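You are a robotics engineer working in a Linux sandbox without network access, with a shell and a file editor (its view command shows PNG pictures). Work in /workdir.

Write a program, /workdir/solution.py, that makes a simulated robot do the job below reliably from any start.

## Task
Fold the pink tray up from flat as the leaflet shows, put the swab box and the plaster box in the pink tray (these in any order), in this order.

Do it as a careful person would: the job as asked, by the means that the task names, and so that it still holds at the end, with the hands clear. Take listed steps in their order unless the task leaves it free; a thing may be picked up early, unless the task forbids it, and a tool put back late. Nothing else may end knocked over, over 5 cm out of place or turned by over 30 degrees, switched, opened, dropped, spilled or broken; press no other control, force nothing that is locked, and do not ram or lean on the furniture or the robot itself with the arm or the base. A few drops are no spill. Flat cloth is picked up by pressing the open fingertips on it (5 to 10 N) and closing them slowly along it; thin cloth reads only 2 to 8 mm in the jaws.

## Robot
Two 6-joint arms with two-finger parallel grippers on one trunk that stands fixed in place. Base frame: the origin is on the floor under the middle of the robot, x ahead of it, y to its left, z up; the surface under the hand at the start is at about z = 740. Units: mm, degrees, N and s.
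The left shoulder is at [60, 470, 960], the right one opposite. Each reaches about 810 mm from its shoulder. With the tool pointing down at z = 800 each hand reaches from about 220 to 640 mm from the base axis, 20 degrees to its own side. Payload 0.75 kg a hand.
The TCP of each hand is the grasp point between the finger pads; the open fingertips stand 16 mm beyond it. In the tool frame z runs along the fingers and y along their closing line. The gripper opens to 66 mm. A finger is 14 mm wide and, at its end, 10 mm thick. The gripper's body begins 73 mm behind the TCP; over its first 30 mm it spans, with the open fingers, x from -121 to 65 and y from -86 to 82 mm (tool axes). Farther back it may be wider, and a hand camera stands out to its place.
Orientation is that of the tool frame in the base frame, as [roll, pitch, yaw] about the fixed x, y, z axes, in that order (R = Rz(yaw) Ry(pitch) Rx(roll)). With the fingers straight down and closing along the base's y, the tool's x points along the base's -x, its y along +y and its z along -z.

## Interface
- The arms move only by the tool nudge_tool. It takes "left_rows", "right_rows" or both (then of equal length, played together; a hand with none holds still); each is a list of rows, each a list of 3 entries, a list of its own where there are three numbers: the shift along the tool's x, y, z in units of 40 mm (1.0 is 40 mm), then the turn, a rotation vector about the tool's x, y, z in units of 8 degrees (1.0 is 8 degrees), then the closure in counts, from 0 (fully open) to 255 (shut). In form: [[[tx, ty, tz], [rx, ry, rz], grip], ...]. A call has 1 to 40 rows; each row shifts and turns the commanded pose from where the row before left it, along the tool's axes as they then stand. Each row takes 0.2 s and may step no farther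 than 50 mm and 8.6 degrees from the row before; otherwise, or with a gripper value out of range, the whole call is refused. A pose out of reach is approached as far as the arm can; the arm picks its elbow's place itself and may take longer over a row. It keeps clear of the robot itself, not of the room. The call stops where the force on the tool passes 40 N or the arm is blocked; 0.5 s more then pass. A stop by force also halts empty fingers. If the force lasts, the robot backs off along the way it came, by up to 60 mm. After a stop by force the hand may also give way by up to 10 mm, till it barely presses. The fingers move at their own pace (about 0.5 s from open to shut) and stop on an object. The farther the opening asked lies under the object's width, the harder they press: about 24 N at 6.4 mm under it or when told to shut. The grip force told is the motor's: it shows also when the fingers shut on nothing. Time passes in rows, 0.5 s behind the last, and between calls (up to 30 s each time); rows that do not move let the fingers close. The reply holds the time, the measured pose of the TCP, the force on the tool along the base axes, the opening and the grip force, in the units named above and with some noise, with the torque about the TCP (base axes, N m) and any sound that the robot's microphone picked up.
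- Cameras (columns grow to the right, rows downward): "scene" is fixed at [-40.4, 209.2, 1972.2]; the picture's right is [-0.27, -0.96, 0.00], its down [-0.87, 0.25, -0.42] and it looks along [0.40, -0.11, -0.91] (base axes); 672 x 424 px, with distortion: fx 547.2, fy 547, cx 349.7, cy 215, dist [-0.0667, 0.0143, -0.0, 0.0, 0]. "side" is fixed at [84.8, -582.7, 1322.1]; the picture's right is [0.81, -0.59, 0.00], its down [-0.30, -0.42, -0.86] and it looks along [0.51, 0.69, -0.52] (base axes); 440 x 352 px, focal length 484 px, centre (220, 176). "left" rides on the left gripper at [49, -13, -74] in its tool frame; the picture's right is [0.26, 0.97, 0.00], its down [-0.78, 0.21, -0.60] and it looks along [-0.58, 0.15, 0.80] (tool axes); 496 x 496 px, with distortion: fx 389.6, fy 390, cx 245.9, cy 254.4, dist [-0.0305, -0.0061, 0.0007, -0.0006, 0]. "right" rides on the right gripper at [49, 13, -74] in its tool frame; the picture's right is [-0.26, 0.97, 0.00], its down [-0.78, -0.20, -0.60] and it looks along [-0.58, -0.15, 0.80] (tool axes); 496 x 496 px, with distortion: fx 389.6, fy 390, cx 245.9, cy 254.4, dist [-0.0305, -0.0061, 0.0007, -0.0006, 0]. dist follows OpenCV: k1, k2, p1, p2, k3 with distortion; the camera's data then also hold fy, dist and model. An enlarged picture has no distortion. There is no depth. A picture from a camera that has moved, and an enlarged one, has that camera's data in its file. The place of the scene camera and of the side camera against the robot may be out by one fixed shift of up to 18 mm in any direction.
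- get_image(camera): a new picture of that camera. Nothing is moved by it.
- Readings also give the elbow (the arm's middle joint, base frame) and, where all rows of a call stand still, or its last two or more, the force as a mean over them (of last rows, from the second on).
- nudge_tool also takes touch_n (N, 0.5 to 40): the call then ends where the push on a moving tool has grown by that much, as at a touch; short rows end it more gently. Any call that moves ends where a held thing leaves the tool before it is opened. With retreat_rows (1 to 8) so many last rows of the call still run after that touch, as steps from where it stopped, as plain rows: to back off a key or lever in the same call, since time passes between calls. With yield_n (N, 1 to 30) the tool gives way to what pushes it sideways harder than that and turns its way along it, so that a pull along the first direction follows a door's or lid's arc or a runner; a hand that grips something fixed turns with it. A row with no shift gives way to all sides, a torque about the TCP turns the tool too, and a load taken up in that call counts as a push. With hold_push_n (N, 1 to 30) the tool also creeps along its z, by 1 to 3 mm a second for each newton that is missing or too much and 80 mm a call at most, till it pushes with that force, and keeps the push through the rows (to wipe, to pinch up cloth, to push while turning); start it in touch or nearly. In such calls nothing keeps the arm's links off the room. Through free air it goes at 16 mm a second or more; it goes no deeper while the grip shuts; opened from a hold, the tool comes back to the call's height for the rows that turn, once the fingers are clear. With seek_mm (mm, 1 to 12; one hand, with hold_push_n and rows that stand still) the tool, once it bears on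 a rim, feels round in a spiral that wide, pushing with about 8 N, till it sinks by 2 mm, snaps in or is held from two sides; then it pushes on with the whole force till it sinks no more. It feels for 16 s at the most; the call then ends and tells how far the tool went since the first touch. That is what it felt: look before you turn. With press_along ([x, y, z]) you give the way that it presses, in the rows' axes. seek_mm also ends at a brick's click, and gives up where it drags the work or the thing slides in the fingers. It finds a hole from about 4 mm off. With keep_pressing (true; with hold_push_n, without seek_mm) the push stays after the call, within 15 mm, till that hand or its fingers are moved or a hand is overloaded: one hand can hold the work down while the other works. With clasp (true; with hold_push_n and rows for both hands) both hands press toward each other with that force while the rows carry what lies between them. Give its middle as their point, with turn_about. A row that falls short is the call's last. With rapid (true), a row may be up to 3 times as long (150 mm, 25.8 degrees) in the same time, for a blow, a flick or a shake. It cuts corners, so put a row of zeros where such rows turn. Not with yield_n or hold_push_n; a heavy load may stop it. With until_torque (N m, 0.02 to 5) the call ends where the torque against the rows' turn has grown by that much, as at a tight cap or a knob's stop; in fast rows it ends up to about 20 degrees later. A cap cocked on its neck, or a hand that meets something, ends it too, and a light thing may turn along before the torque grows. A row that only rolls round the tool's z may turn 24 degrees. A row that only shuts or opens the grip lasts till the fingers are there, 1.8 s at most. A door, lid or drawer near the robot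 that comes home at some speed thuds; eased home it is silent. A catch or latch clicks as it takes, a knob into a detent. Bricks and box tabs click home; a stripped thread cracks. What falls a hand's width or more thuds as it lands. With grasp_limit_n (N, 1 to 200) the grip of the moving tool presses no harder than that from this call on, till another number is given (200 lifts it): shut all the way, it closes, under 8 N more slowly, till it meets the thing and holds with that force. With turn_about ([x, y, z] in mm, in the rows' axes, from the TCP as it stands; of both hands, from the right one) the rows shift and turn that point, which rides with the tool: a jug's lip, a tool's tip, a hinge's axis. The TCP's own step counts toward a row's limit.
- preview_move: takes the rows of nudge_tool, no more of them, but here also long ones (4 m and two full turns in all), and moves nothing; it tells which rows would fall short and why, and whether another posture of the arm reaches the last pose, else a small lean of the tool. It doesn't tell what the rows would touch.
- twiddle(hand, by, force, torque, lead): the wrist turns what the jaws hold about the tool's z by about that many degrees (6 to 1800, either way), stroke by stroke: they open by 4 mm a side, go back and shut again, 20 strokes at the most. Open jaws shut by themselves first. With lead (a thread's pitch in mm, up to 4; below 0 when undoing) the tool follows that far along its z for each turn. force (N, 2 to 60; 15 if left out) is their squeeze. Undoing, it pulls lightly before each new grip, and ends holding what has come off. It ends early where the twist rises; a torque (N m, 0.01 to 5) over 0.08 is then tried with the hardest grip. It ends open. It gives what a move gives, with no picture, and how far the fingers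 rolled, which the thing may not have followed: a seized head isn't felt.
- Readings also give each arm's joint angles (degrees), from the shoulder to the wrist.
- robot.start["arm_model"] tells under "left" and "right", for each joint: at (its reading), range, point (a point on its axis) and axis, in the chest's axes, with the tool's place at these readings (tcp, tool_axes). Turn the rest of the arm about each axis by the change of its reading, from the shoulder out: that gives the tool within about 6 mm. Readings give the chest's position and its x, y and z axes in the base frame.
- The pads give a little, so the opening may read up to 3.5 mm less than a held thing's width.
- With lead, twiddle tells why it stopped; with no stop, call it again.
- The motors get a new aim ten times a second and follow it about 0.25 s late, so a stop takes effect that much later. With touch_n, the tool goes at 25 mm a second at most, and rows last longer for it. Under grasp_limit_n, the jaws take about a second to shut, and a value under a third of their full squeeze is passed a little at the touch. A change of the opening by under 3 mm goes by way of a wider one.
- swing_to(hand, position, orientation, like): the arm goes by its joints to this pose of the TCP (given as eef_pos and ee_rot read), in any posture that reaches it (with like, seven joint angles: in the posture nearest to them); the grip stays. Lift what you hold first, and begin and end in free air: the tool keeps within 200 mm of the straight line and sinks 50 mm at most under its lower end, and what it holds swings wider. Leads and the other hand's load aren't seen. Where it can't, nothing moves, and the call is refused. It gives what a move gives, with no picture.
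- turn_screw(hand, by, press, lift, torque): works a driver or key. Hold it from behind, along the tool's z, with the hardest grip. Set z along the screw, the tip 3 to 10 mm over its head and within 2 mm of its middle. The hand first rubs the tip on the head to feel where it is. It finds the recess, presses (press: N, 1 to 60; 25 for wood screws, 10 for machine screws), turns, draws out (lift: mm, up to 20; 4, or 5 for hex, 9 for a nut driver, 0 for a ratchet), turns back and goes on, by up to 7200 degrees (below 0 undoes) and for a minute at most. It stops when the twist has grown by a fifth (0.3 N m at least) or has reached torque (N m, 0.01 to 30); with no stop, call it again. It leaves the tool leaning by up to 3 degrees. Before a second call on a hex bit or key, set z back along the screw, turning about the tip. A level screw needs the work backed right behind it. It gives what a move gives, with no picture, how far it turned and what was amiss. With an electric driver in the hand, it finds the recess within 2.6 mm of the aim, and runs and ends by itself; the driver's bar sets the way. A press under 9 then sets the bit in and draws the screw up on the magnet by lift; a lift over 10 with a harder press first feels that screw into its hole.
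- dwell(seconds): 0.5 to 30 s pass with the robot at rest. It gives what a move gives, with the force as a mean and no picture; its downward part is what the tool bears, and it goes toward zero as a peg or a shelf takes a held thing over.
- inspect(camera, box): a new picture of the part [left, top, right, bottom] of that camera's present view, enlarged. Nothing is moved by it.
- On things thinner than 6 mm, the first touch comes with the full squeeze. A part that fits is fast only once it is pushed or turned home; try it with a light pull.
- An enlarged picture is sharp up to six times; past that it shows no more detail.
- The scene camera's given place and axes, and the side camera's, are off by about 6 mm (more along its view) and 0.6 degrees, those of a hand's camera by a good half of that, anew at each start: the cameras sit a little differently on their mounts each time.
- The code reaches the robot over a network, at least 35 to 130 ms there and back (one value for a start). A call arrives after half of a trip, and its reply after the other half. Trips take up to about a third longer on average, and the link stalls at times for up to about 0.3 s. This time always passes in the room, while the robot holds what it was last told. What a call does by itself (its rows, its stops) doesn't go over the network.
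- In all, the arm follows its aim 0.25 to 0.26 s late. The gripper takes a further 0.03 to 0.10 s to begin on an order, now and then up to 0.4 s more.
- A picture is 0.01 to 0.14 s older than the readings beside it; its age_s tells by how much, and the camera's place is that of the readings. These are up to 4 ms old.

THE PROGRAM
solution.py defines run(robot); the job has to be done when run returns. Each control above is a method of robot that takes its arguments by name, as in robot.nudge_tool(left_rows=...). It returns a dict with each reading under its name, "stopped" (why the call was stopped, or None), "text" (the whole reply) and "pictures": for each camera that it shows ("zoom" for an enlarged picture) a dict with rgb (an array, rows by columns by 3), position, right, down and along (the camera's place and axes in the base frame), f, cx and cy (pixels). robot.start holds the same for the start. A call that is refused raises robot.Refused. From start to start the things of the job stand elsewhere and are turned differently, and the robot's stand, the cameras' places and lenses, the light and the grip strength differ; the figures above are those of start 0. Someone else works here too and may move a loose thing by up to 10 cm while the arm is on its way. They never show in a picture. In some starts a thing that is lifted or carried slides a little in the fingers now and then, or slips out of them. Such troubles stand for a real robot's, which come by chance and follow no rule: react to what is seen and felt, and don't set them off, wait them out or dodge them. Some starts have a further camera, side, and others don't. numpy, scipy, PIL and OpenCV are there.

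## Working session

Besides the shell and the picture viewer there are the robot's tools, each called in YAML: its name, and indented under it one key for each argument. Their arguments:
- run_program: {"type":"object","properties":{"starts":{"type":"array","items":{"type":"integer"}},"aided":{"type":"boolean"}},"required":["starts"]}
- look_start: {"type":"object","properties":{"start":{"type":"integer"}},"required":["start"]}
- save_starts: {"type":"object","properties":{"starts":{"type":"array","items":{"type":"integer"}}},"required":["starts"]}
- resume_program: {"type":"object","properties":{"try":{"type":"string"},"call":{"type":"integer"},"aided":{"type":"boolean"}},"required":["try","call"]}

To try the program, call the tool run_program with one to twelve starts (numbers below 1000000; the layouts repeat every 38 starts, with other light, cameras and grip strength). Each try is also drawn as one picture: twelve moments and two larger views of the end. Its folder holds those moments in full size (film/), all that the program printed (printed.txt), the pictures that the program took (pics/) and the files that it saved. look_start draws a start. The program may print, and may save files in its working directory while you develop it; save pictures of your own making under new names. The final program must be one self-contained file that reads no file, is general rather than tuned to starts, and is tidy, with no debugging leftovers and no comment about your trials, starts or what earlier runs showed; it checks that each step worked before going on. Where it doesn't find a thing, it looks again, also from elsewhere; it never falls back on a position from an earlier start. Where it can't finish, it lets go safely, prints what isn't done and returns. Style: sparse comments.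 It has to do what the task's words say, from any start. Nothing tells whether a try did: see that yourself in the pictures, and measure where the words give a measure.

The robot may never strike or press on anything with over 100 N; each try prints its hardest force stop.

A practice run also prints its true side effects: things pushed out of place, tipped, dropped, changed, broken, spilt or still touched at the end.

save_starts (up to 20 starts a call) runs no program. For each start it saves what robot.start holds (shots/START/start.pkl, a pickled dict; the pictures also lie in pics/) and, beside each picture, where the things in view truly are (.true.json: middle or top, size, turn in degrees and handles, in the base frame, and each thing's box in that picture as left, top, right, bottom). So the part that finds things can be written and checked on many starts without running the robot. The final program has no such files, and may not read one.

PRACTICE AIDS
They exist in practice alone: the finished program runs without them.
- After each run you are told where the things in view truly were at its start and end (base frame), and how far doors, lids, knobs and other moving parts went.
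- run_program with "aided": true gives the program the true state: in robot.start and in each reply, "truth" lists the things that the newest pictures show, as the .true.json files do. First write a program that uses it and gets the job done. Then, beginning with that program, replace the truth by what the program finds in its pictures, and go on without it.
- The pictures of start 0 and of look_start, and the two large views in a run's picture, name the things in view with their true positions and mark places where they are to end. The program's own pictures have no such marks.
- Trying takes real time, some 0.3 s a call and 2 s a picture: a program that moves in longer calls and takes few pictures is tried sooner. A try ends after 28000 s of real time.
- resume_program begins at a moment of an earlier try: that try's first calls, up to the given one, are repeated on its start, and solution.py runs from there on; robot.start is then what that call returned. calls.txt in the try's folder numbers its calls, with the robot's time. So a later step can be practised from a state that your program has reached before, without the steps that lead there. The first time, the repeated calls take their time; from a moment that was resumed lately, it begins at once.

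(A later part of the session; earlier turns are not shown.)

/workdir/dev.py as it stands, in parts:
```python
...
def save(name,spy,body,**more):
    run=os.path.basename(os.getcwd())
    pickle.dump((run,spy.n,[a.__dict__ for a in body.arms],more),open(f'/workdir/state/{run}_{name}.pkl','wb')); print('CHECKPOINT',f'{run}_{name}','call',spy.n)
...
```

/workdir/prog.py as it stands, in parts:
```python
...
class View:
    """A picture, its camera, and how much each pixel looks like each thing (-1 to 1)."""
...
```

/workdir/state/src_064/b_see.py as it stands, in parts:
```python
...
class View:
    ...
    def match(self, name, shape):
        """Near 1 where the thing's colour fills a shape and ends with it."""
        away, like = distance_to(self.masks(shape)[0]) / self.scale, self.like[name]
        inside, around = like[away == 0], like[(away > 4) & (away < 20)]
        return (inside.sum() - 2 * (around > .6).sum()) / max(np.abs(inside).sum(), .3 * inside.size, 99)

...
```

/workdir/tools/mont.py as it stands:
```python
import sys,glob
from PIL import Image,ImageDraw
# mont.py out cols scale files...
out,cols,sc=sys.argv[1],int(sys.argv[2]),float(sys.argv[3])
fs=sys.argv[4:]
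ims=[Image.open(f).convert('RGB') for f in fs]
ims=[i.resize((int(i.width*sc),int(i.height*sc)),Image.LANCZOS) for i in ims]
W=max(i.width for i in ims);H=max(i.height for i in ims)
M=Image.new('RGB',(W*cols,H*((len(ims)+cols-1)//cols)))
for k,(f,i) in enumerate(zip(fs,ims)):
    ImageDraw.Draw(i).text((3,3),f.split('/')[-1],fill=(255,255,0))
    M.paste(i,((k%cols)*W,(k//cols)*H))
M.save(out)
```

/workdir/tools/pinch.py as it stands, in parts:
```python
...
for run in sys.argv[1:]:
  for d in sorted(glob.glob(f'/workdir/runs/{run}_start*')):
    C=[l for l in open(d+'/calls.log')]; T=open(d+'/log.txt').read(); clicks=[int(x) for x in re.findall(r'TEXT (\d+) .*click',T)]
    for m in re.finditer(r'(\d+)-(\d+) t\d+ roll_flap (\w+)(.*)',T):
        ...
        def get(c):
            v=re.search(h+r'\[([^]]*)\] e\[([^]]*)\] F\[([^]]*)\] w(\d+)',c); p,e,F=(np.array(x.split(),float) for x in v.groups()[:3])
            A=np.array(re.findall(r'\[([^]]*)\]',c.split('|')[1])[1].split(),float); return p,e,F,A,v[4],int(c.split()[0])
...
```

```bash
cd /workdir && cat > tools/walllift.py <<'E'
"""walllift.py END RUNS : first tries only"""
import sys,glob,re,numpy as np
rows=[]; end=int(sys.argv[1])
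for run in sys.argv[2:]:
  for d in sorted(glob.glob(f'/workdir/runs/{run}_start*')):
    C=[l for l in open(d+'/calls.log')]; k=0
    for l in open(d+'/log.txt'):
        m=re.match(r'(\d+)-(\d+) t\d+ lift_wall (\w+) (-?1) (\d+)',l)
        if not m or int(m[4])!=end: continue
        k+=1
        a,b=int(m[1]),int(m[2]); h=m[3][0]
        L=[c for c in C if a<int(c.split()[0])<=b and re.search(r'lift_edge:\d+ ',c)]
        if len(L)<4 or k>1: continue
        def get(c):
            v=re.search(h+r'\[([^]]*)\] e\[([^]]*)\] F\[([^]]*)\]',c); p,e,F=(np.array(x.split(),float) for x in v.groups())
            A=np.array(re.findall(r'\[([^]]*)\]',c.split('|')[1])[1].split(),float); return p,e,F,A
        try: G=[get(c) for c in L[1:]]
        except: continue
        i=np.ptp([g[3][:2] for g in G],axis=0).argmax()
        rows.append((G[-1][3][i]>40,end*G[1][1][1],d.split('/')[-1].replace('_start','/'),h,m[5],f'land z{G[0][0][2]:.0f} |',*[f"z{p[2]:.0f} e{end*e[1]:+.0f},{e[2]:+.0f} F{-end*F[1]:.0f},{F[2]:.0f} {A[i]:.0f} |".replace('-0','0') for p,e,F,A in G[1:-1]],f'{G[-1][3][i]:.0f}'))
for r in sorted(rows): print(*r[2:])
E
python3 tools/walllift.py -1 063 064; echo; python3 tools/walllift.py 1 063 064
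```

```text
064/184 l 12 land z4 | z6 e-4,+2 F13,0 2 | z15 e-4,-8 F6,4 14 | z41 e+3,-7 F2,0 49 | 20
063/20 l 12 land z2 | z2 e-2,+0 F14,-2 0 | z13 e-2,-9 F8,4 12 | z41 e-3,-6 F-3,1 14 | 14
064/23 l 12 land z3 | z4 e-2,+2 F14,0 1 | z17 e-2,-5 F8,3 16 | z42 e-2,-5 F-2,1 8 | 8
064/26 l 12 land z3 | z4 e-2,+1 F12,-2 2 | z16 e-4,-6 F7,3 15 | z41 e-3,-6 F-2,2 10 | 10
063/17 l 12 land z4 | z4 e-1,+1 F16,0 1 | z15 e-2,-8 F8,3 14 | z42 e-1,-6 F-2,2 20 | 20
063/19 l 12 land z4 | z6 e-1,+2 F14,0 2 | z15 e-2,-8 F8,4 14 | z42 e-2,-6 F-1,2 18 | 18
063/128 r 12 land z3 | z4 e0,+1 F13,-1 1 | z12 e-2,-10 F7,3 11 | z39 e+6,-8 F3,-1 48 | 20
063/16 r 12 land z4 | z5 e0,+1 F12,-1 2 | z15 e-2,-8 F7,4 13 | z41 e+5,-7 F4,-1 50 | 21
063/203 l 12 land z3 | z5 e0,+1 F14,0 2 | z15 e-2,-8 F8,4 14 | z43 e-2,-5 F-3,1 18 | 18
064/223 l 12 land z5 | z6 e0,+2 F15,0 2 | z17 e-1,-7 F9,4 15 | z44 e-2,-5 F-2,2 10 | 10
064/224 l 12 land z3 | z2 e0,0 F16,-3 0 | z12 e-2,-10 F6,3 11 | z38 e0,-9 F-1,3 12 | 12
063/21 r 12 land z4 | z5 e+1,+1 F14,0 1 | z14 e0,-9 F9,3 12 | z42 e-2,-6 F-2,0 19 | 19
063/239 l 12 land z3 | z4 e+1,+1 F16,-1 1 | z16 e-1,-6 F9,4 16 | z42 e0,-5 F-1,2 20 | 20
064/145 l 12 land z2 | z3 e+1,+1 F14,-1 1 | z15 e-2,-7 F7,4 16 | z43 e-1,-4 F-2,2 19 | 19
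064/35 l 12 land z3 | z3 e+1,+1 F14,-1 1 | z14 e0,-9 F10,3 13 | z41 e-3,-6 F-2,1 19 | 19
064/21 r 12 land z3 | z7 e-2,+3 F13,0 4 | z15 e-3,-8 F8,3 13 | z41 e+5,-6 F2,0 51 | 58
064/27 l 12 land z4 | z5 e-2,+2 F13,-1 2 | z15 e-2,-8 F8,3 14 | z41 e+6,-7 F4,-2 52 | 61
063/196 r 12 land z4 | z5 e-1,+1 F13,0 2 | z15 e-3,-8 F8,4 14 | z41 e+5,-7 F4,-3 51 | 60
064/25 l 12 land z3 | z6 e-1,+2 F16,-1 3 | z16 e-1,-7 F8,4 15 | z43 e+2,-4 F3,-3 56 | 66
063/115 r 12 land z4 | z6 e0,+2 F14,-1 2 | z15 e-2,-8 F7,4 14 | z44 e+2,-4 F2,-3 57 | 63
063/157 r 12 land z3 | z4 e+1,+1 F15,0 1 | z14 e-1,-8 F9,3 13 | z42 e+5,-5 F4,-2 53 | 64
063/18 l 12 land z2 | z2 e+1,0 F15,-2 0 | z13 e-2,-8 F9,4 14 | z41 e+4,-6 F4,-2 53 | 62
064/24 l 12 land z3 | z4 e+1,+0 F16,-2 0 | z13 e-1,-9 F8,3 12 | z43 e+3,-5 F4,-4 56 | 66

063/21 r 4 land z8 | z6 e-2,-2 F8,0 0 | z12 e-10,-15 F7,2 0 | z41 e-3,-11 F5,1 0 | 0
064/224 l 4 land z5 | z5 e+2,+0 F11,-2 0 | z8 e-13,-16 F6,2 0 | z33 e-6,-15 F6,1 0 | 0
064/25 l 4 land z2 | z2 e+2,+0 F9,-2 0 | z17 e+0,-4 F12,3 18 | z44 e+4,-1 F8,-1 60 | 27
064/35 l 4 land z3 | z4 e+2,+0 F8,-3 0 | z15 e-3,-7 F12,4 14 | z38 e-3,-8 F6,2 13 | 13
064/184 l 4 land z2 | z3 e+3,+0 F8,-2 1 | z7 e-10,-14 F7,2 0 | z35 e-4,-11 F6,2 0 | 0
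063/20 l 4 land z6 | z5 e-2,-2 F8,-2 87 | z11 e-11,-14 F7,2 87 | z38 e-2,-11 F6,2 87 | 87
063/128 r 4 land z5 | z5 e+1,0 F10,-2 0 | z16 e0,-8 F14,3 14 | z45 e+3,-3 F9,0 58 | 63
063/157 r 4 land z5 | z5 e+1,+0 F11,-2 0 | z19 e-1,-5 F16,2 18 | z45 e+4,-3 F10,0 59 | 65
063/16 r 4 land z4 | z4 e+1,+0 F10,-2 0 | z19 e0,-4 F16,2 18 | z45 e+4,-3 F9,0 59 | 65
063/239 l 4 land z3 | z4 e+1,+0 F7,-3 0 | z17 e+1,-6 F12,2 18 | z45 e+3,-2 F8,0 63 | 70
063/115 r 4 land z3 | z4 e+2,+0 F11,-1 0 | z18 e-1,-4 F16,1 18 | z44 e+3,-3 F9,-1 60 | 66
063/196 r 4 land z3 | z3 e+2,+0 F9,-3 87 | z11 e-10,-11 F6,2 86 | z38 e-3,-8 F6,2 86 | 86
064/144 l 4 land z3 | z3 e+2,0 F6,-3 1 | z15 e0,-7 F12,3 16 | z43 e+3,-3 F8,-2 60 | 68
064/145 l 4 land z4 | z4 e+2,+0 F8,-2 0 | z19 e-1,-4 F14,2 19 | z45 e+2,-2 F9,0 63 | 68
064/223 l 4 land z3 | z3 e+2,+1 F9,-1 0 | z17 e+1,-5 F13,3 18 | z45 e+3,-1 F9,0 63 | 69
064/23 l 4 land z3 | z4 e+2,+0 F11,0 0 | z19 e+2,-3 F13,2 20 | z46 e+3,-1 F8,-1 66 | 72
064/27 l 4 land z2 | z3 e+2,+0 F10,-1 0 | z18 e+1,-4 F13,3 19 | z45 e+3,-1 F9,-1 64 | 70
063/17 l 4 land z4 | z4 e+3,+0 F10,-2 0 | z17 e+0,-6 F14,3 17 | z45 e+3,-2 F9,1 62 | 68
063/18 l 4 land z4 | z5 e+3,+0 F9,-3 0 | z16 e+0,-8 F15,3 14 | z45 e+4,-3 F9,0 58 | 63
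063/203 l 4 land z3 | z3 e+3,+0 F9,-2 86 | z11 e-10,-11 F6,2 86 | z39 e-2,-7 F5,2 86 | 86
064/24 l 4 land z4 | z5 e+3,+1 F9,-1 0 | z18 e0,-6 F14,3 17 | z45 e+3,-2 F10,-2 61 | 67
064/26 l 4 land z4 | z4 e+3,+0 F9,-2 0 | z17 e+0,-6 F15,2 17 | z44 e+3,-3 F9,0 60 | 67
063/19 l 4 land z2 | z3 e+4,+1 F9,-2 0 | z16 e+0,-5 F14,3 17 | z43 e+4,-2 F10,0 61 | 68
064/21 r 4 land z4 | z5 e+4,+0 F10,-4 0 | z16 e-2,-8 F15,3 14 | z45 e+2,-3 F9,0 59 | 64
```

```bash
cd /workdir && for p in "184 175 183" "224 159 167" "27 0 0"; do set -- $p; [ $2 = 0 ] && { n=$(grep -m1 "fold_wall" runs/064_start$1/log.txt | cut -d- -f1); set -- $1 $n $((n+8)); }; echo "== $1"; awk -v a=$2 -v b=$3 '$1>=a && $1<=b' runs/064_start$1/calls.log | cut -c1-170; grep -B1 -A3 -E "^$2-" runs/064_start$1/log.txt | cut -c1-200; done; grep TEXT runs/064_start{184,224,35,144}/log.txt | cut -c1-260
```

```text
== 184
176 hold:890 r[32 39 6] e[-1 4 2] F[3 -3 -18] w0 | [394 31 -96] [32 1 0 0 0 0 0 0 0 0 1 0]
177 lift_edge:902 l[-28 -116 82] e[-0 2 -0] F[3 2 -0] w0 | [394 31 -96] [32 1 0 0 0 0 0 0 0 0 1 0]
178 lift_edge:906 l[-27 -114 9] e[1 2 -1] F[2 2 -1] w0 | [394 31 -96] [32 1 0 0 0 0 0 0 0 0 1 0]
179 lift_edge:912 l[-29 -110 8] e[-1 -1 -2] F[1 4 -1] w0 r[32 39 6] e[-0 4 2] F[5 -9 -16] w0 | [393 31 -96] [33 1 0 0 0 0 0 0 0 0 1 0]
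180 lift_edge:919 l[-28 -72 32] e[0 -4 -3] F[3 5 -2] w0 | [393 30 -96] [90 1 0 0 0 0 0 0 0 0 0 0]
182 move:294 r[34 39 6] e[2 4 2] F[2 -6 -14] w0 | [399 28 -97] [151 1 -38 -38 1 1 1 0 -0 0 0 0]
182 fold_wall:954 l[-27 -40 17] e[0 -0 0] F[1 1 -4] w0 | [399 28 -97] [151 1 -38 -38 1 1 1 0 -0 0 0 0]
183 let_go:828 l[-31 -43 82] e[-4 -3 -8] F[-1 -0 2] w0 | [399 28 -97] [82 1 -20 -20 1 1 1 0 -0 0 0 0]
fold_wall: a move was cut short (stopped in row 14 (left hand): the force on the tool passed its limit at 43 N (the readings are from after the stop); the commanded pose is now the measured one)
175-185 t376 fold_wall left -1 FAILED FW^151 LFE^0 RFE^0
    see [393 32 -97] d[-5.3 4.5 0.3] true[82 1 -20 -20 1 1 0 0 -0 0 0 0]  m0.99 
    boxes [579 87 2 54 86 36] m0.95 d[2 1 -0] z758 t0 [515 -172 -70 54 86 36] m1.00 d[4 -1 1] z758 t0
  TEXT 197 stopped in row 14 (right hand): the force on the tool passed its limit at 40 N (the readings are from after the stop); the commanded pose is now the measured one stopped in row 14 (right ha
== 224
160 hold:890 r[31 38 6] e[-1 3 2] F[1 1 -15] w0 | [389 39 -95] [0 30 0 0 0 0 0 0 0 0 1 0]
161 lift_edge:902 l[-31 -119 82] e[-3 -0 -1] F[3 3 -1] w0 | [389 39 -95] [0 30 0 0 0 0 0 0 0 0 1 0]
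162 lift_edge:906 l[-28 -114 9] e[-0 2 0] F[2 2 -1] w0 | [389 39 -95] [0 30 0 0 0 0 0 0 0 0 0 0]
163 lift_edge:912 l[-31 -110 7] e[-3 -0 -2] F[4 5 -2] w0 r[31 38 6] e[-1 3 2] F[3 -6 -19] w0 | [389 39 -95] [0 30 0 0 0 0 0 0 0 0 0 0]
164 lift_edge:917 l[-32 -103 16] e[-3 -6 -8] F[-2 3 2] w0 | [389 39 -95] [0 44 0 0 0 0 0 0 0 0 0 0]
165 lift_edge:919 l[-30 -71 31] e[-2 -3 -3] F[4 5 -3] w0 | [389 39 -95] [0 88 0 0 0 0 0 0 0 0 0 0]
167 move:294 r[33 41 6] e[1 6 2] F[4 -7 -16] w0 | [396 35 -97] [0 149 0 1 -32 -32 0 0 0 0 0 0]
167 fold_wall:954 l[-28 -38 16] e[0 0 0] F[1 -0 -4] w0 | [396 35 -97] [0 149 0 1 -32 -32 0 0 0 0 0 0]
fold_wall: a move was cut short (stopped in row 14 (left hand): the force on the tool passed its limit at 43 N (the readings are from after the stop); the commanded pose is now the measured one)
159-170 t356 fold_wall left -1 FAILED BW^149 LBE^0 RBE^0
    see [416 46 -97] d[22.5 10.8 0.2] true[0 82 0 1 -16 -16 0 0 0 0 0 0] 0:+81 1:-82 2:-17 3:-16 4:+16 5:+16 m0.98 
    boxes [557 262 -50 54 86 36] m0.99 d[0 1 0] z758 t0 [595 6 -12 54 86 36] m0.99 d[1 -0 1] z758 t0
    hover d[-0.3 -1.4 -0.5] m0.99
== 27
93 hold:890 r[31 40 6] e[-1 5 2] F[1 -2 -19] w0 | [384 48 -91] [28 0 0 0 0 0 0 0 0 0 0 0]
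94 lift_edge:902 l[-29 -119 80] e[-1 1 -2] F[3 2 -0] w0 | [384 48 -91] [28 0 0 0 0 0 0 0 0 0 0 0]
95 lift_edge:906 l[-28 -114 6] e[-0 2 -2] F[2 2 -1] w0 | [384 48 -91] [28 0 0 0 0 0 0 0 0 0 0 0]
96 lift_edge:912 l[-29 -110 7] e[-1 0 -1] F[3 3 -0] w0 r[31 39 6] e[-1 4 2] F[2 -6 -17] w0 | [384 48 -91] [28 0 0 0 0 0 0 0 0 0 0 0]
97 lift_edge:917 l[-31 -101 19] e[-3 -3 -5] F[-0 2 3] w0 | [384 48 -91] [46 0 0 0 0 0 0 0 0 0 0 0]
98 lift_edge:917 l[-30 -71 33] e[-2 -3 -2] F[5 5 -2] w0 | [384 48 -91] [87 0 0 0 0 0 0 0 0 0 0 0]
99 lift_edge:919 l[-30 -71 33] e[-2 -3 -2] F[5 4 -2] w0 | [384 48 -91] [87 0 0 0 0 0 0 0 0 0 0 0]
100 fold_wall:954 l[-29 -38 11] e[-0 -2 3] F[4 6 -18] w0 | [384 47 -91] [163 0 -74 -74 0 0 0 0 0 0 0 0]
    see [391 49 -91] d[10.4 4.7 -0.0] true[28 0 0 0 0 0 0 0 0 0 0 0] 0:-2 m0.99 
92-101 t225 fold_wall left -1  FW^163 LFE^0 RFE^0
    see [393 51 -91] d[10.1 4.1 -0.1] true[87 0 -36 -36 0 0 0 0 0 0 0 0]  m0.98 
106-114 t266 lift_wall left 1 4  BW^70
    see [395 52 -91] d[10.5 4.8 -0.1] true[86 33 -36 -36 0 0 0 0 0 1 0 0] 1:+2 m0.98 
runs/064_start184/log.txt:  TEXT 181 stopped in row 14 (left hand): the force on the tool passed its limit at 43 N (the readings are from after the stop); the commanded pose is now the measured one stopped in row 14 (left hand): the force on the tool passed it
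runs/064_start184/log.txt:  TEXT 197 stopped in row 14 (right hand): the force on the tool passed its limit at 40 N (the readings are from after the stop); the commanded pose is now the measured one stopped in row 14 (right hand): the force on the tool passed 
runs/064_start184/log.txt:  TEXT 344 heard: click, click None
runs/064_start184/log.txt:  TEXT 381 heard: click, click None
runs/064_start224/log.txt:  TEXT 166 stopped in row 14 (left hand): the force on the tool passed its limit at 43 N (the readings are from after the stop); the commanded pose is now the measured one stopped in row 14 (left hand): the force on the tool passed it
runs/064_start224/log.txt:  TEXT 210 stopped in row 14 (right hand): the force on the tool passed its limit at 40 N (the readings are from after the stop); the commanded pose is now the measured one stopped in row 14 (right hand): the force on the tool passed 
runs/064_start224/log.txt:  TEXT 327 heard: click, click None
runs/064_start224/log.txt:  TEXT 364 heard: click, click None
runs/064_start35/log.txt:  TEXT 136 stopped in row 9 (right hand): the force on the tool passed its limit at 40 N (the readings are from after the stop); the commanded pose is now the measured one stopped in row 9 (right hand): the force on the tool passed its
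runs/064_start35/log.txt:  TEXT 266 heard: click, click None
runs/064_start35/log.txt:  TEXT 303 heard: click, click None
runs/064_start144/log.txt:  TEXT 109 stopped in row 5 (right hand): the force on the tool passed its limit at 40 N (the readings are from after the stop); the commanded pose is now the measured one stopped in row 5 (right hand): the force on the tool passed it
runs/064_start144/log.txt:  TEXT 370 stopped in row 4 (left hand): the held thing left the tool; the commanded pose is now the measured one stopped in row 4 (left hand): the held thing left the tool; the commanded pose is now the measured one
```

```bash
cd /workdir && grep -E "boxes" runs/064_start144/log.txt | head -5 | cut -c1-170; ls runs/064_start144/pics | head -12; ls runs/064_start144/pics | wc -l; grep -h "boxes" runs/06[234]*/log.txt | grep -o "m[0-9.]* d\[[^]]*\] z758 t0$" | sort | head -12
```

```text
    boxes [552 273 -49 54 86 36] m0.97 d[1 -0 0] z758 t0 [449 -178 20 54 86 36] m0.97 d[-0 0 -1] z758 t0
    boxes [551 272 -49 54 86 36] m0.96 d[-0 -2 0] z758 t0 [491 -189 22 54 86 36] m0.66 d[-5 8 -1] z758 t0
    boxes [551 272 -49 54 86 36] m0.96 d[-0 -2 0] z758 t0 [491 -189 22 54 86 36] m0.63 d[-5 8 -1] z758 t0
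    boxes [551 272 -49 54 86 36] m0.97 d[1 -1 0] z758 t0 [491 -189 22 54 86 36] m0.66 d[-4 9 -1] z758 t0
    boxes [551 272 -49 54 86 36] m0.97 d[0 -1 0] z758 t0 [491 -189 22 54 86 36] m0.65 d[-4 9 -1] z758 t0
000_left.json
000_left.png
000_right.json
000_right.png
000_scene.json
000_scene.png
000_side.json
000_side.png
002_scene.json
002_scene.png
003_zoom.json
003_zoom.png
348
m0.63 d[-5 10 0] z758 t0
m0.63 d[-5 8 -1] z758 t0
m0.64 d[-7 9 0] z758 t0
m0.65 d[-4 9 -1] z758 t0
m0.65 d[-4 9 -1] z758 t0
m0.65 d[-6 10 0] z758 t0
m0.66 d[-12 21 -89] z758 t0
m0.66 d[-4 10 0] z758 t0
m0.66 d[-4 7 -1] z758 t0
m0.66 d[-4 9 -1] z758 t0
m0.66 d[-5 8 -1] z758 t0
m0.66 d[-5 9 0] z758 t0
```

```bash
cd /workdir && ls runs/064_start144/pics | grep png | sed -n 28,50p | tr '\n' ' '; grep -n -m3 -E "slide_box|drag" runs/064_start144/log.txt | cut -c1-100
```

```text
088_left.png 091_left.png 093_left.png 095_left.png 098_left.png 100_left.png 104_left.png 107_zoom.png 109_right.png 112_right.png 114_right.png 116_right.png 118_right.png 121_right.png 125_right.png 127_zoom.png 140_right.png 142_zoom.png 143_scene.png 144_zoom.png 145_zoom.png 157_right.png 159_zoom.png 9:23-41 t77 slide_box plaster box right  [499 -198 20 54 86 36] 1  
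12:46-66 t111 drag [371 17 -90]  
70:289-301 t759 slide_box plaster box right  [511 -189 22 54 86 36] 0  
```

```bash
cd /workdir && P=runs/064_start144/pics && python3 tools/mont.py /tmp/m.png 2 1 $P/143_scene.png $P/145_zoom.png
```

```text
(no output)
```

View /tmp/m.png

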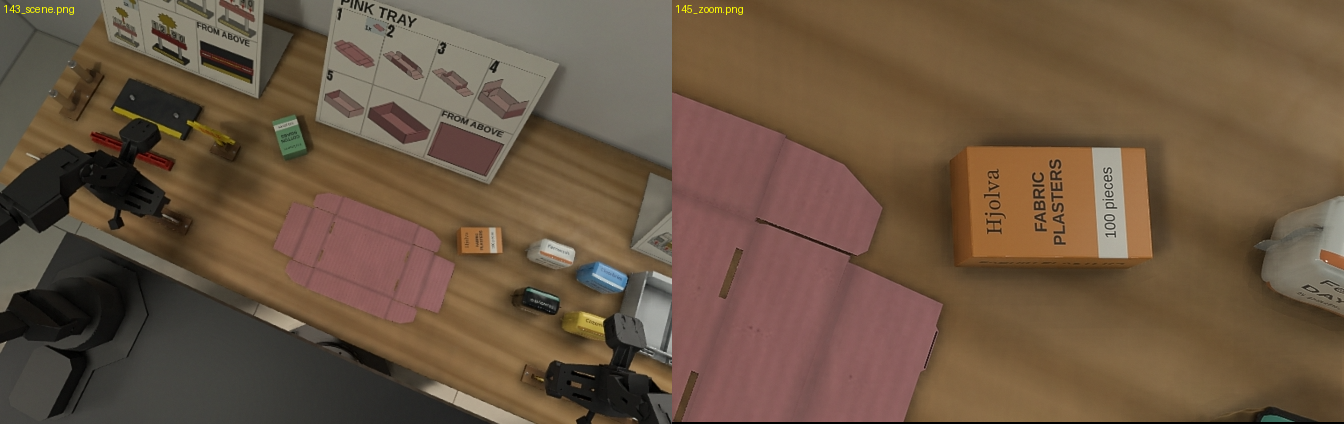

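```bash
cd /workdir && cat > /tmp/t.py <<'E'
import sys,json,glob; sys.path[:0]=['/workdir']
from prog import *
from PIL import Image
def load(p):
    c=json.load(open(p+'.json')); c['rgb']=np.array(Image.open(p+'.png').convert('RGB')); return c
P='runs/064_start144/pics/'
woods=[]; outs=[]
for f in sorted(glob.glob(P+'*.png')):
    n=f.split('/')[-1][:-4]
    if int(n[:3])>145: break
    if n.endswith(('scene','zoom')) and not n.startswith('000'):
        v=View(load(P+n),woods); print(n,woods[-1].round(3),np.median(woods,0).round(3))
        if n in('143_scene','145_zoom'):
            outs.append(np.uint8(127+127*v.like['plaster box']))
            t=np.log(v.image[...,::2]/v.image[...,1:2])
            if n=='145_zoom': print('box',np.median(t[160:250,335:355].reshape(-1,2),0),'wood',np.median(t[290:340,330:450].reshape(-1,2),0), np.median(t[50:100,330:450].reshape(-1,2),0))
            else: print('box',np.median(t[232:248,471:474].reshape(-1,2),0))
Image.fromarray(np.hstack(outs)).save('/tmp/m.png')
E
python3 /tmp/t.py
```

```text
002_scene [ 0.245 -0.432] [ 0.245 -0.432]
003_zoom [ 0.269 -0.433] [ 0.257 -0.433]
004_zoom [ 0.269 -0.433] [ 0.269 -0.433]
014_zoom [ 0.269 -0.434] [ 0.269 -0.433]
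025_zoom [ 0.269 -0.433] [ 0.269 -0.433]
026_scene [ 0.246 -0.432] [ 0.269 -0.433]
027_zoom [ 0.248 -0.474] [ 0.269 -0.433]
028_zoom [ 0.246 -0.409] [ 0.258 -0.433]
053_zoom [ 0.268 -0.433] [ 0.268 -0.433]
054_scene [ 0.246 -0.432] [ 0.258 -0.433]
055_zoom [ 0.248 -0.475] [ 0.248 -0.433]
056_zoom [ 0.244 -0.409] [ 0.248 -0.433]
083_zoom [ 0.264 -0.428] [ 0.248 -0.433]
084_scene [ 0.246 -0.431] [ 0.248 -0.433]
085_zoom [ 0.249 -0.474] [ 0.248 -0.433]
086_zoom [ 0.24  -0.407] [ 0.248 -0.433]
107_zoom [ 0.264 -0.429] [ 0.248 -0.432]
127_zoom [ 0.264 -0.428] [ 0.249 -0.432]
142_zoom [ 0.264 -0.428] [ 0.249 -0.432]
143_scene [ 0.246 -0.431] [ 0.249 -0.432]
box [ 0.39125508 -0.5803836 ]
144_zoom [ 0.248 -0.474] [ 0.248 -0.432]
145_zoom [ 0.24  -0.407] [ 0.248 -0.432]
box [ 0.39892352 -0.5958803 ] wood [ 0.23606914 -0.3882864 ] [ 0.2382361 -0.4090286]Traceback (most recent call last):
  File "/tmp/t.py", line 18, in <module>
    Image.fromarray(np.hstack(outs)).save('/tmp/m.png')
                    ~~~~~~~~~^^^^^^
    return _nx.concatenate(arrs, 1, dtype=dtype, casting=casting)
           ~~~~~~~~~~~~~~~^^^^^^^^^^^^^^^^^^^^^^^^^^^^^^^^^^^^^^^
ValueError: all the input array dimensions except for the concatenation axis must match exactly, but along dimension 0, the array at index 0 has size 424 and the array at index 1 has size 422
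```

View /tmp/m.png

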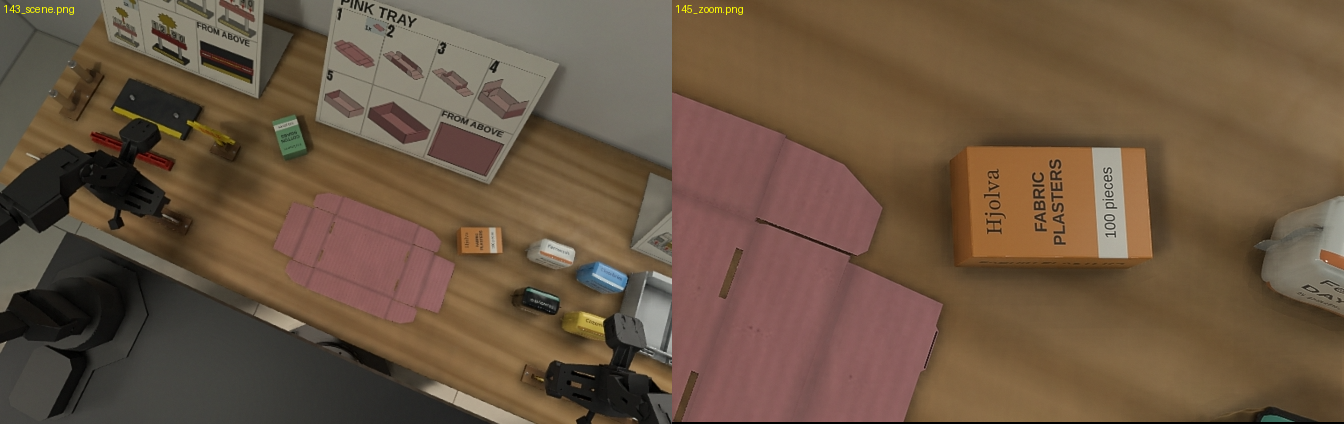

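```bash
cd /workdir && sed -i "s/np.hstack(outs)/np.hstack([o[:420] for o in outs])/; s/; print(n,woods\[-1\].round(3),np.median(woods,0).round(3))//" /tmp/t.py && python3 /tmp/t.py
```

```text
box [ 0.39125508 -0.5803836 ]
box [ 0.39892352 -0.5958803 ] wood [ 0.23606914 -0.3882864 ] [ 0.2382361 -0.4090286]
```

View /tmp/m.png

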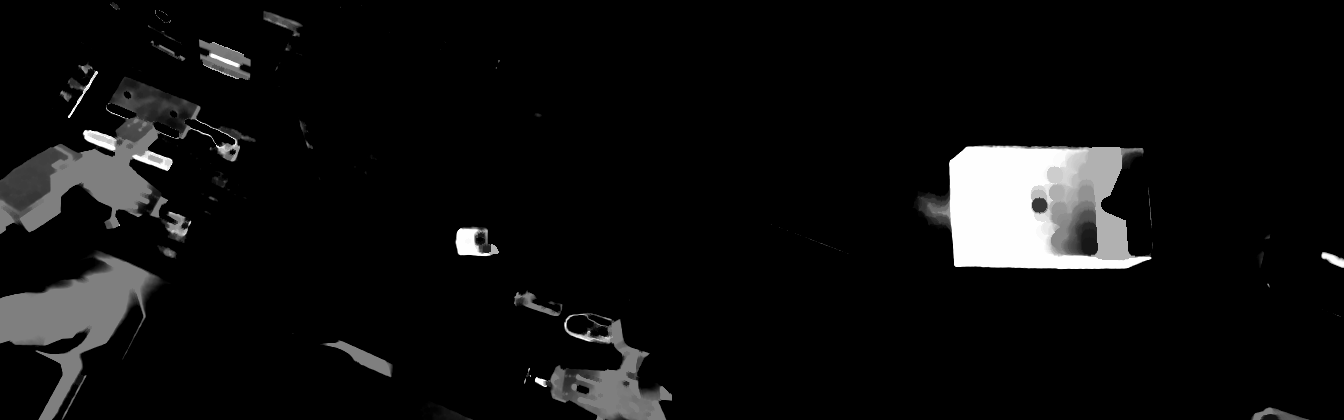

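```bash
cd /workdir; ls; wc src/*.py; cat src/a_core.py
```

```text
__pycache__
cal.py
core.py
dev.py
full_aided.py
job.py
lib0.py
mot.py
pics
prog.py
runs
see.py
shots
solution.py
spy.py
src
start0
state
tools
view
vis0.py
  303  1604 12804 src/a_core.py
  479  2844 23441 src/b_see.py
  674  3800 32373 src/c_work.py
 1456  8248 68618 total
"""Folds the pink tray from its flat blank and packs the two boxes into it."""
import itertools
import re

import cv2
import numpy as np
from scipy import ndimage
from scipy.spatial.transform import Rotation

TABLE = 740.
X, Y, Z = np.eye(3)
TCP, TIP = 0 * Z, 16 * Z
SIGNS = (-1, 1)


class Trouble(Exception):
    """A step cannot go on."""


class OutOfReach(Trouble):
    pass


def turn(degrees):
    return Rotation.from_rotvec(np.radians(degrees)).as_matrix()


def turn_of(matrix):
    return np.degrees(Rotation.from_matrix(matrix).as_rotvec())


def sin(degrees):
    return np.sin(np.radians(degrees))


def cos(degrees):
    return np.cos(np.radians(degrees))


def about_y(a):
    return np.array([[cos(a), 0, sin(a)], [0, 1, 0], [-sin(a), 0, cos(a)]])


def about_z(a):
    return np.array([[cos(a), -sin(a), 0], [sin(a), cos(a), 0], [0, 0, 1]])


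def unit(vector):
    return vector / np.linalg.norm(vector)


class Frame:
    """A place on the table with axes u and v. Side -1 mirrors u, so that one stroke serves both arms."""

    def __init__(self, pose, side=1):
        self.pose, self.side = np.array(pose[:3], float), side
        self.origin = np.array([pose[0], pose[1], TABLE])
        self.axes = about_z(pose[2]) * [side, 1, 1]

    def __call__(self, *point):
        return self.world(np.array(point, float))

    def world(self, points):
        return self.origin + points @ self.axes.T

    def local(self, points):
        return (points - self.origin) @ self.axes

    def tool(self, heading, lean_u=0, lean_v=0):
        """Fingers down, camera side toward heading, wrist leaning by so many degrees."""
        return self.axes @ turn([-lean_v, lean_u, 0]) @ about_z(heading) * [1, -self.side, -1]


def corner(tool, toward=-Z):
    """The corner or edge of the shut fingertips that lies farthest toward a direction."""
    return TIP + np.clip(toward @ tool * 30, -1, 1) * [6.5, 8.5, 0]


# ---------------------------------------------------------------- arms

UPPER_ARM, FOREARM, HAND = np.array([59.5, 0, 300]), 300., 199.8
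LOWEST = np.array([-170, -100, 16, -150, 6, -171])
HIGHEST = np.array([170, 67, 172, 150, 122, 171])
GIVE = np.array([.34, .16, .16, .9, .29, 1.8])
PLAY = np.array([.08, .85, .2, .2, .25, .2])
DRAG = np.array([.07, .16, .2, .08, .12, .05])
HAND_BODY = np.array([(x, y, -78) for x in range(-130, 81, 15) for y in range(-90, 91, 15) if min(abs(x), abs(y)) < 36])


def chain(q):
    """Joint places and axes, TCP and tool axes, all from the shoulder."""
    waist = about_z(q[0])
    upper = waist @ about_y(q[1])
    fore = upper @ about_y(q[2])
    rolled = fore @ about_z(q[3])
    tool = rolled @ about_y(q[4]) @ about_z(q[5])
    elbow = upper @ UPPER_ARM
    wrist = elbow + FOREARM * fore[:, 2]
    places = np.array([0 * Z, 0 * Z, elbow, elbow, wrist, wrist])
    axes = np.array([Z, waist[:, 1], waist[:, 1], fore[:, 2], rolled[:, 1], tool[:, 2]])
    return places, axes, wrist + HAND * tool[:, 2], tool


def joints_for(tcp, tool):
    wrist = tcp - HAND * tool[:, 2]
    upper = np.linalg.norm(UPPER_ARM)
    bend = (wrist @ wrist - upper ** 2 - FOREARM ** 2) / (2 * upper * FOREARM)
    bend = np.degrees(np.arccos(np.clip(bend, -1, 1)))
    waist, slope, inner, crank = np.degrees(np.arctan2(
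        [wrist[1], np.hypot(*wrist[:2]), FOREARM * sin(bend), UPPER_ARM[0]],
        [wrist[0], wrist[2], upper + FOREARM * cos(bend), UPPER_ARM[2]]))
    m = (about_z(waist) @ about_y(slope - inner + bend)).T @ tool
    hand = np.arctan2([m[1, 2], np.hypot(m[0, 2], m[1, 2]), m[2, 1]], [m[0, 2], m[2, 2], -m[2, 0]])
    return np.r_[waist, slope - inner - crank, bend + crank, np.degrees(hand)]


def torques(q, force, torque=np.zeros(3)):
    places, axes, tcp, _ = chain(q)
    return np.cross(axes, tcp - places) @ force / 1000 + axes @ torque


def weight_torques(q):
    places, axes, _, tool = chain(q)
    masses = ((8, places[2] / 2, 1), (7.5, (places[2] + places[4]) / 2, 2), (10, places[4] + 110 * tool[:, 2], 4))
    arms = sum(n * (np.arange(6) <= last)[:, None] * (middle - places) for n, middle, last in masses)
    return (axes * np.cross(arms, -Z)).sum(1) / 1000


class Arm:
    """Plans in true coordinates and offsets joint errors, play and softness in its commands."""

    def __init__(self, name, reply):
        self.name = name
        self.side = -1 if name == 'left' else 1
        self.shoulder = np.array(reply['chest position']) + [60, -470 * self.side, 0]
        self.gaze = np.array(reply['pictures'][name]['along'])
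        self.errors = np.zeros(21)
        self.play, self.slack, self.plan = PLAY.copy(), np.zeros(6), []
        self.pin, self.woods = None, []
        self.read(reply)
        self.gaze = self.gaze @ self.read_pose[1]
        self.command = self.sent = self.aim = self.q
        self.bend = np.zeros(6)
        self.opening, self.push = self.told = self.width, np.zeros(3)

    def read(self, reply):
        get = lambda key: np.array(reply[f'{self.name}_{key}'], float)
        self.read_pose = get('eef_pos'), Rotation.from_euler('xyz', get('ee_rot'), degrees=True).as_matrix()
        self.q = joints_for(self.read_pose[0] - self.shoulder, self.read_pose[1])
        self.force, self.torque, self.width = get('contact_force'), get('ft_torque'), float(get('width'))

    def pose(self, q=None, errors=None):
        q = self.q if q is None else q
        e = self.errors if errors is None else errors
        tcp, tool = chain(q + e[:6] + e[6:12] * weight_torques(q))[2:]
        return self.shoulder + e[12:15] + tcp, tool

    def point(self, at=TIP, q=None):
        tcp, tool = self.pose(q)
        return tcp + tool @ at

    def solve(self, point, tool, at=TIP, give=22):
        """Joint angles; where the arm is too short the wrist leans up to give degrees toward the shoulder."""
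        e = self.errors
        axis = unit(np.cross(point - self.shoulder, Z))
        for lean in np.arange(0, give + .1, .25):
            leaning = turn(lean * axis) @ tool
            q = joints_for(point - leaning @ at - self.shoulder - e[12:15], leaning)
            q = q - e[:6] - e[6:12] * weight_torques(q)
            if q[1] < HIGHEST[1] - 2 and q[2] > LOWEST[2] + 5:
                break
        return q

    def outline(self, point, tool):
        """Points that stand for the gripper and the forearm."""
        places, _, tcp, tool = chain(self.solve(point, tool))
        links = np.linspace(tcp, places[4], 8), np.linspace(places[4], places[2], 8)
        return self.shoulder + np.concatenate([tcp + HAND_BODY @ tool.T, *links])

    def reaches(self, q, margin=0):
        return bool((q > LOWEST + margin).all() and (q < HIGHEST - margin).all())

    def add(self, q, opening=None, push=None):
        if not self.reaches(q):
            raise OutOfReach(f'the {self.name} hand cannot reach its work')
        self.aim = q
        self.opening = self.opening if opening is None else opening
        self.push = self.push if push is None else np.array(push, float)
        self.plan.append((q, self.opening, self.push))

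    def line(self, point=None, tool=None, at=TIP, opening=None, push=None, step=20, rows=1):
        start, before, opened, pushed = self.point(at, self.aim), self.pose(self.aim)[1], self.opening, self.push
        shift = 0 * start if point is None else point - start
        spin = 0 * start if tool is None else turn_of(before.T @ tool)
        more = 0 * start if push is None else push - pushed
        rows = int(np.ceil(max(rows, np.linalg.norm(shift) / step, np.linalg.norm(spin) / 5, np.linalg.norm(more) / 4)))
        for k in np.arange(1, rows + 1) / rows:
            self.add(self.solve(start + k * shift, before @ turn(k * spin), at),
                     None if opening is None else opened + k * (opening - opened), pushed + k * more)

    def swing(self, point, tool, at=TIP, opening=None):
        """A quick straight move through free air; the hand turns the way its joints allow."""
        start, first, last = self.point(at, self.aim), self.aim, self.solve(point, tool, at)
        change = np.abs(last - first)
        rows = int(np.ceil(max(1, np.linalg.norm(point - start) / 28, change[:3].max() / 4, change.max() / 6)))
        for k in np.arange(1, rows + 1) / rows:
            between = self.pose(first + k * (last - first))[1]
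            self.add(self.solve(start + k * (point - start), between, at), opening, 0 * Z)

    def rise(self, height, step=15):
        point, self.pin = self.point(q=self.aim), None
        if self.push.any():
            point = self.point()
            self.line(point, push=self.push * Z, rows=2)
            self.line(point + Z, push=0 * Z, rows=3)
        if point[2] < TABLE + height:
            self.line(np.r_[point[:2], TABLE + height], step=step)

    def wait(self, rows):
        for _ in range(rows):
            self.add(self.aim)

    def row(self, q, opening, push):
        bend = GIVE * torques(q, push)
        loading = (bend - self.bend) * (np.abs(bend) > np.abs(self.bend))
        self.slack = np.clip(self.slack + (q - self.sent + loading) / (.3 if push.any() else .12), -1, 1)
        self.sent, self.bend, self.told = q, bend, (opening, push)
        command = q + bend + (self.play + DRAG) * self.slack
        place, axes = chain(self.command)[2:]
        while True:
            tcp, tool = chain(command)[2:]
            shift, spin = (tcp - place) @ axes / 40, turn_of(axes.T @ tool) / 8
            if np.linalg.norm(shift) < 1.2 and np.linalg.norm(spin) < 1.05:
                break
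            command = command + .1 * (self.command - command)
        self.command = command
        return [shift.tolist(), spin.tolist(), int(np.clip(round(255 * (1 - opening / 66)), 0, 255))]

    def forget(self):
        """Drops what is planned but not yet sent."""
        self.plan = []
        self.aim, self.opening, self.push = self.sent, *self.told

    def learn(self, cut_short):
        if cut_short:
            self.command = self.sent = self.q
            self.slack, self.bend, self.told = np.zeros(6), np.zeros(6), (self.told[0], np.zeros(3))
            self.forget()
        if cut_short or self.push.any():
            return
        bent = GIVE * torques(self.q, self.force, self.torque)
        miss = (self.q - bent - self.command + self.play * self.slack) / (1 + (bent / .4) ** 2)
        self.command = self.command + .3 * miss
        self.play = np.clip(self.play - .1 * miss * self.slack, 0, 1.5)


class Body:
    def __init__(self, robot):
        self.robot, self.clicks = robot, 0
        self.arms = Arm('left', robot.start), Arm('right', robot.start)

    def on(self, side):
        return self.arms[int(side > 0)]

    def call(self, control, **arguments):
        try:
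            reply = getattr(self.robot, control)(**arguments)
        except self.robot.Refused as refusal:
            raise Trouble(f'{control} was refused ({refusal})')
        self.clicks += sum(line.count('click') for line in reply['text'].splitlines() if line.startswith('heard'))
        return reply

    def move(self, harmless=None, jolts=2, firm=False):
        """Plays both arms' plans together. It goes on after a jolt to a pinning finger or to a firm stroke."""
        busy = [arm for arm in self.arms if arm.plan]
        length = max((len(arm.plan) for arm in busy), default=0)
        plans = {arm: arm.plan + arm.plan[-1:] * (length - len(arm.plan)) for arm in busy}
        for arm in busy:
            arm.plan = []
        for first in range(0, length, 40):
            rows = {f'{arm.name}_rows': [arm.row(*step) for step in plans[arm][first:first + 40]] for arm in busy}
            reply = self.call('nudge_tool', **rows)
            cut_short = reply['stopped'] or ('out of reach' in reply['text'] and 'out of reach')
            for arm in self.arms:
                arm.read(reply)
                if reply['stopped'] or arm in busy:
                    arm.learn(cut_short)
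            if not cut_short:
                continue
            holder = next((arm for arm in self.arms if arm.pin), None)
            if holder and jolts:
                for share in .25, .5, .75, 1:
                    holder.add(holder.pin[0], 0, share * holder.pin[1])
                self.move(jolts=0)
                jolt = re.search(r'row (\d+) \((\w+) hand\): the force', cut_short)
                if jolt and holder not in busy and (firm or jolt[2] == holder.name):
                    for step in plans[busy[0]][first + int(jolt[1]) - 1:]:
                        busy[0].add(*step)
                    return self.move(harmless, jolts - 1, firm and jolt[2] == holder.name)
            if harmless and harmless in cut_short:
                return False
            raise Trouble(f'a move was cut short ({cut_short})')
        return True
```

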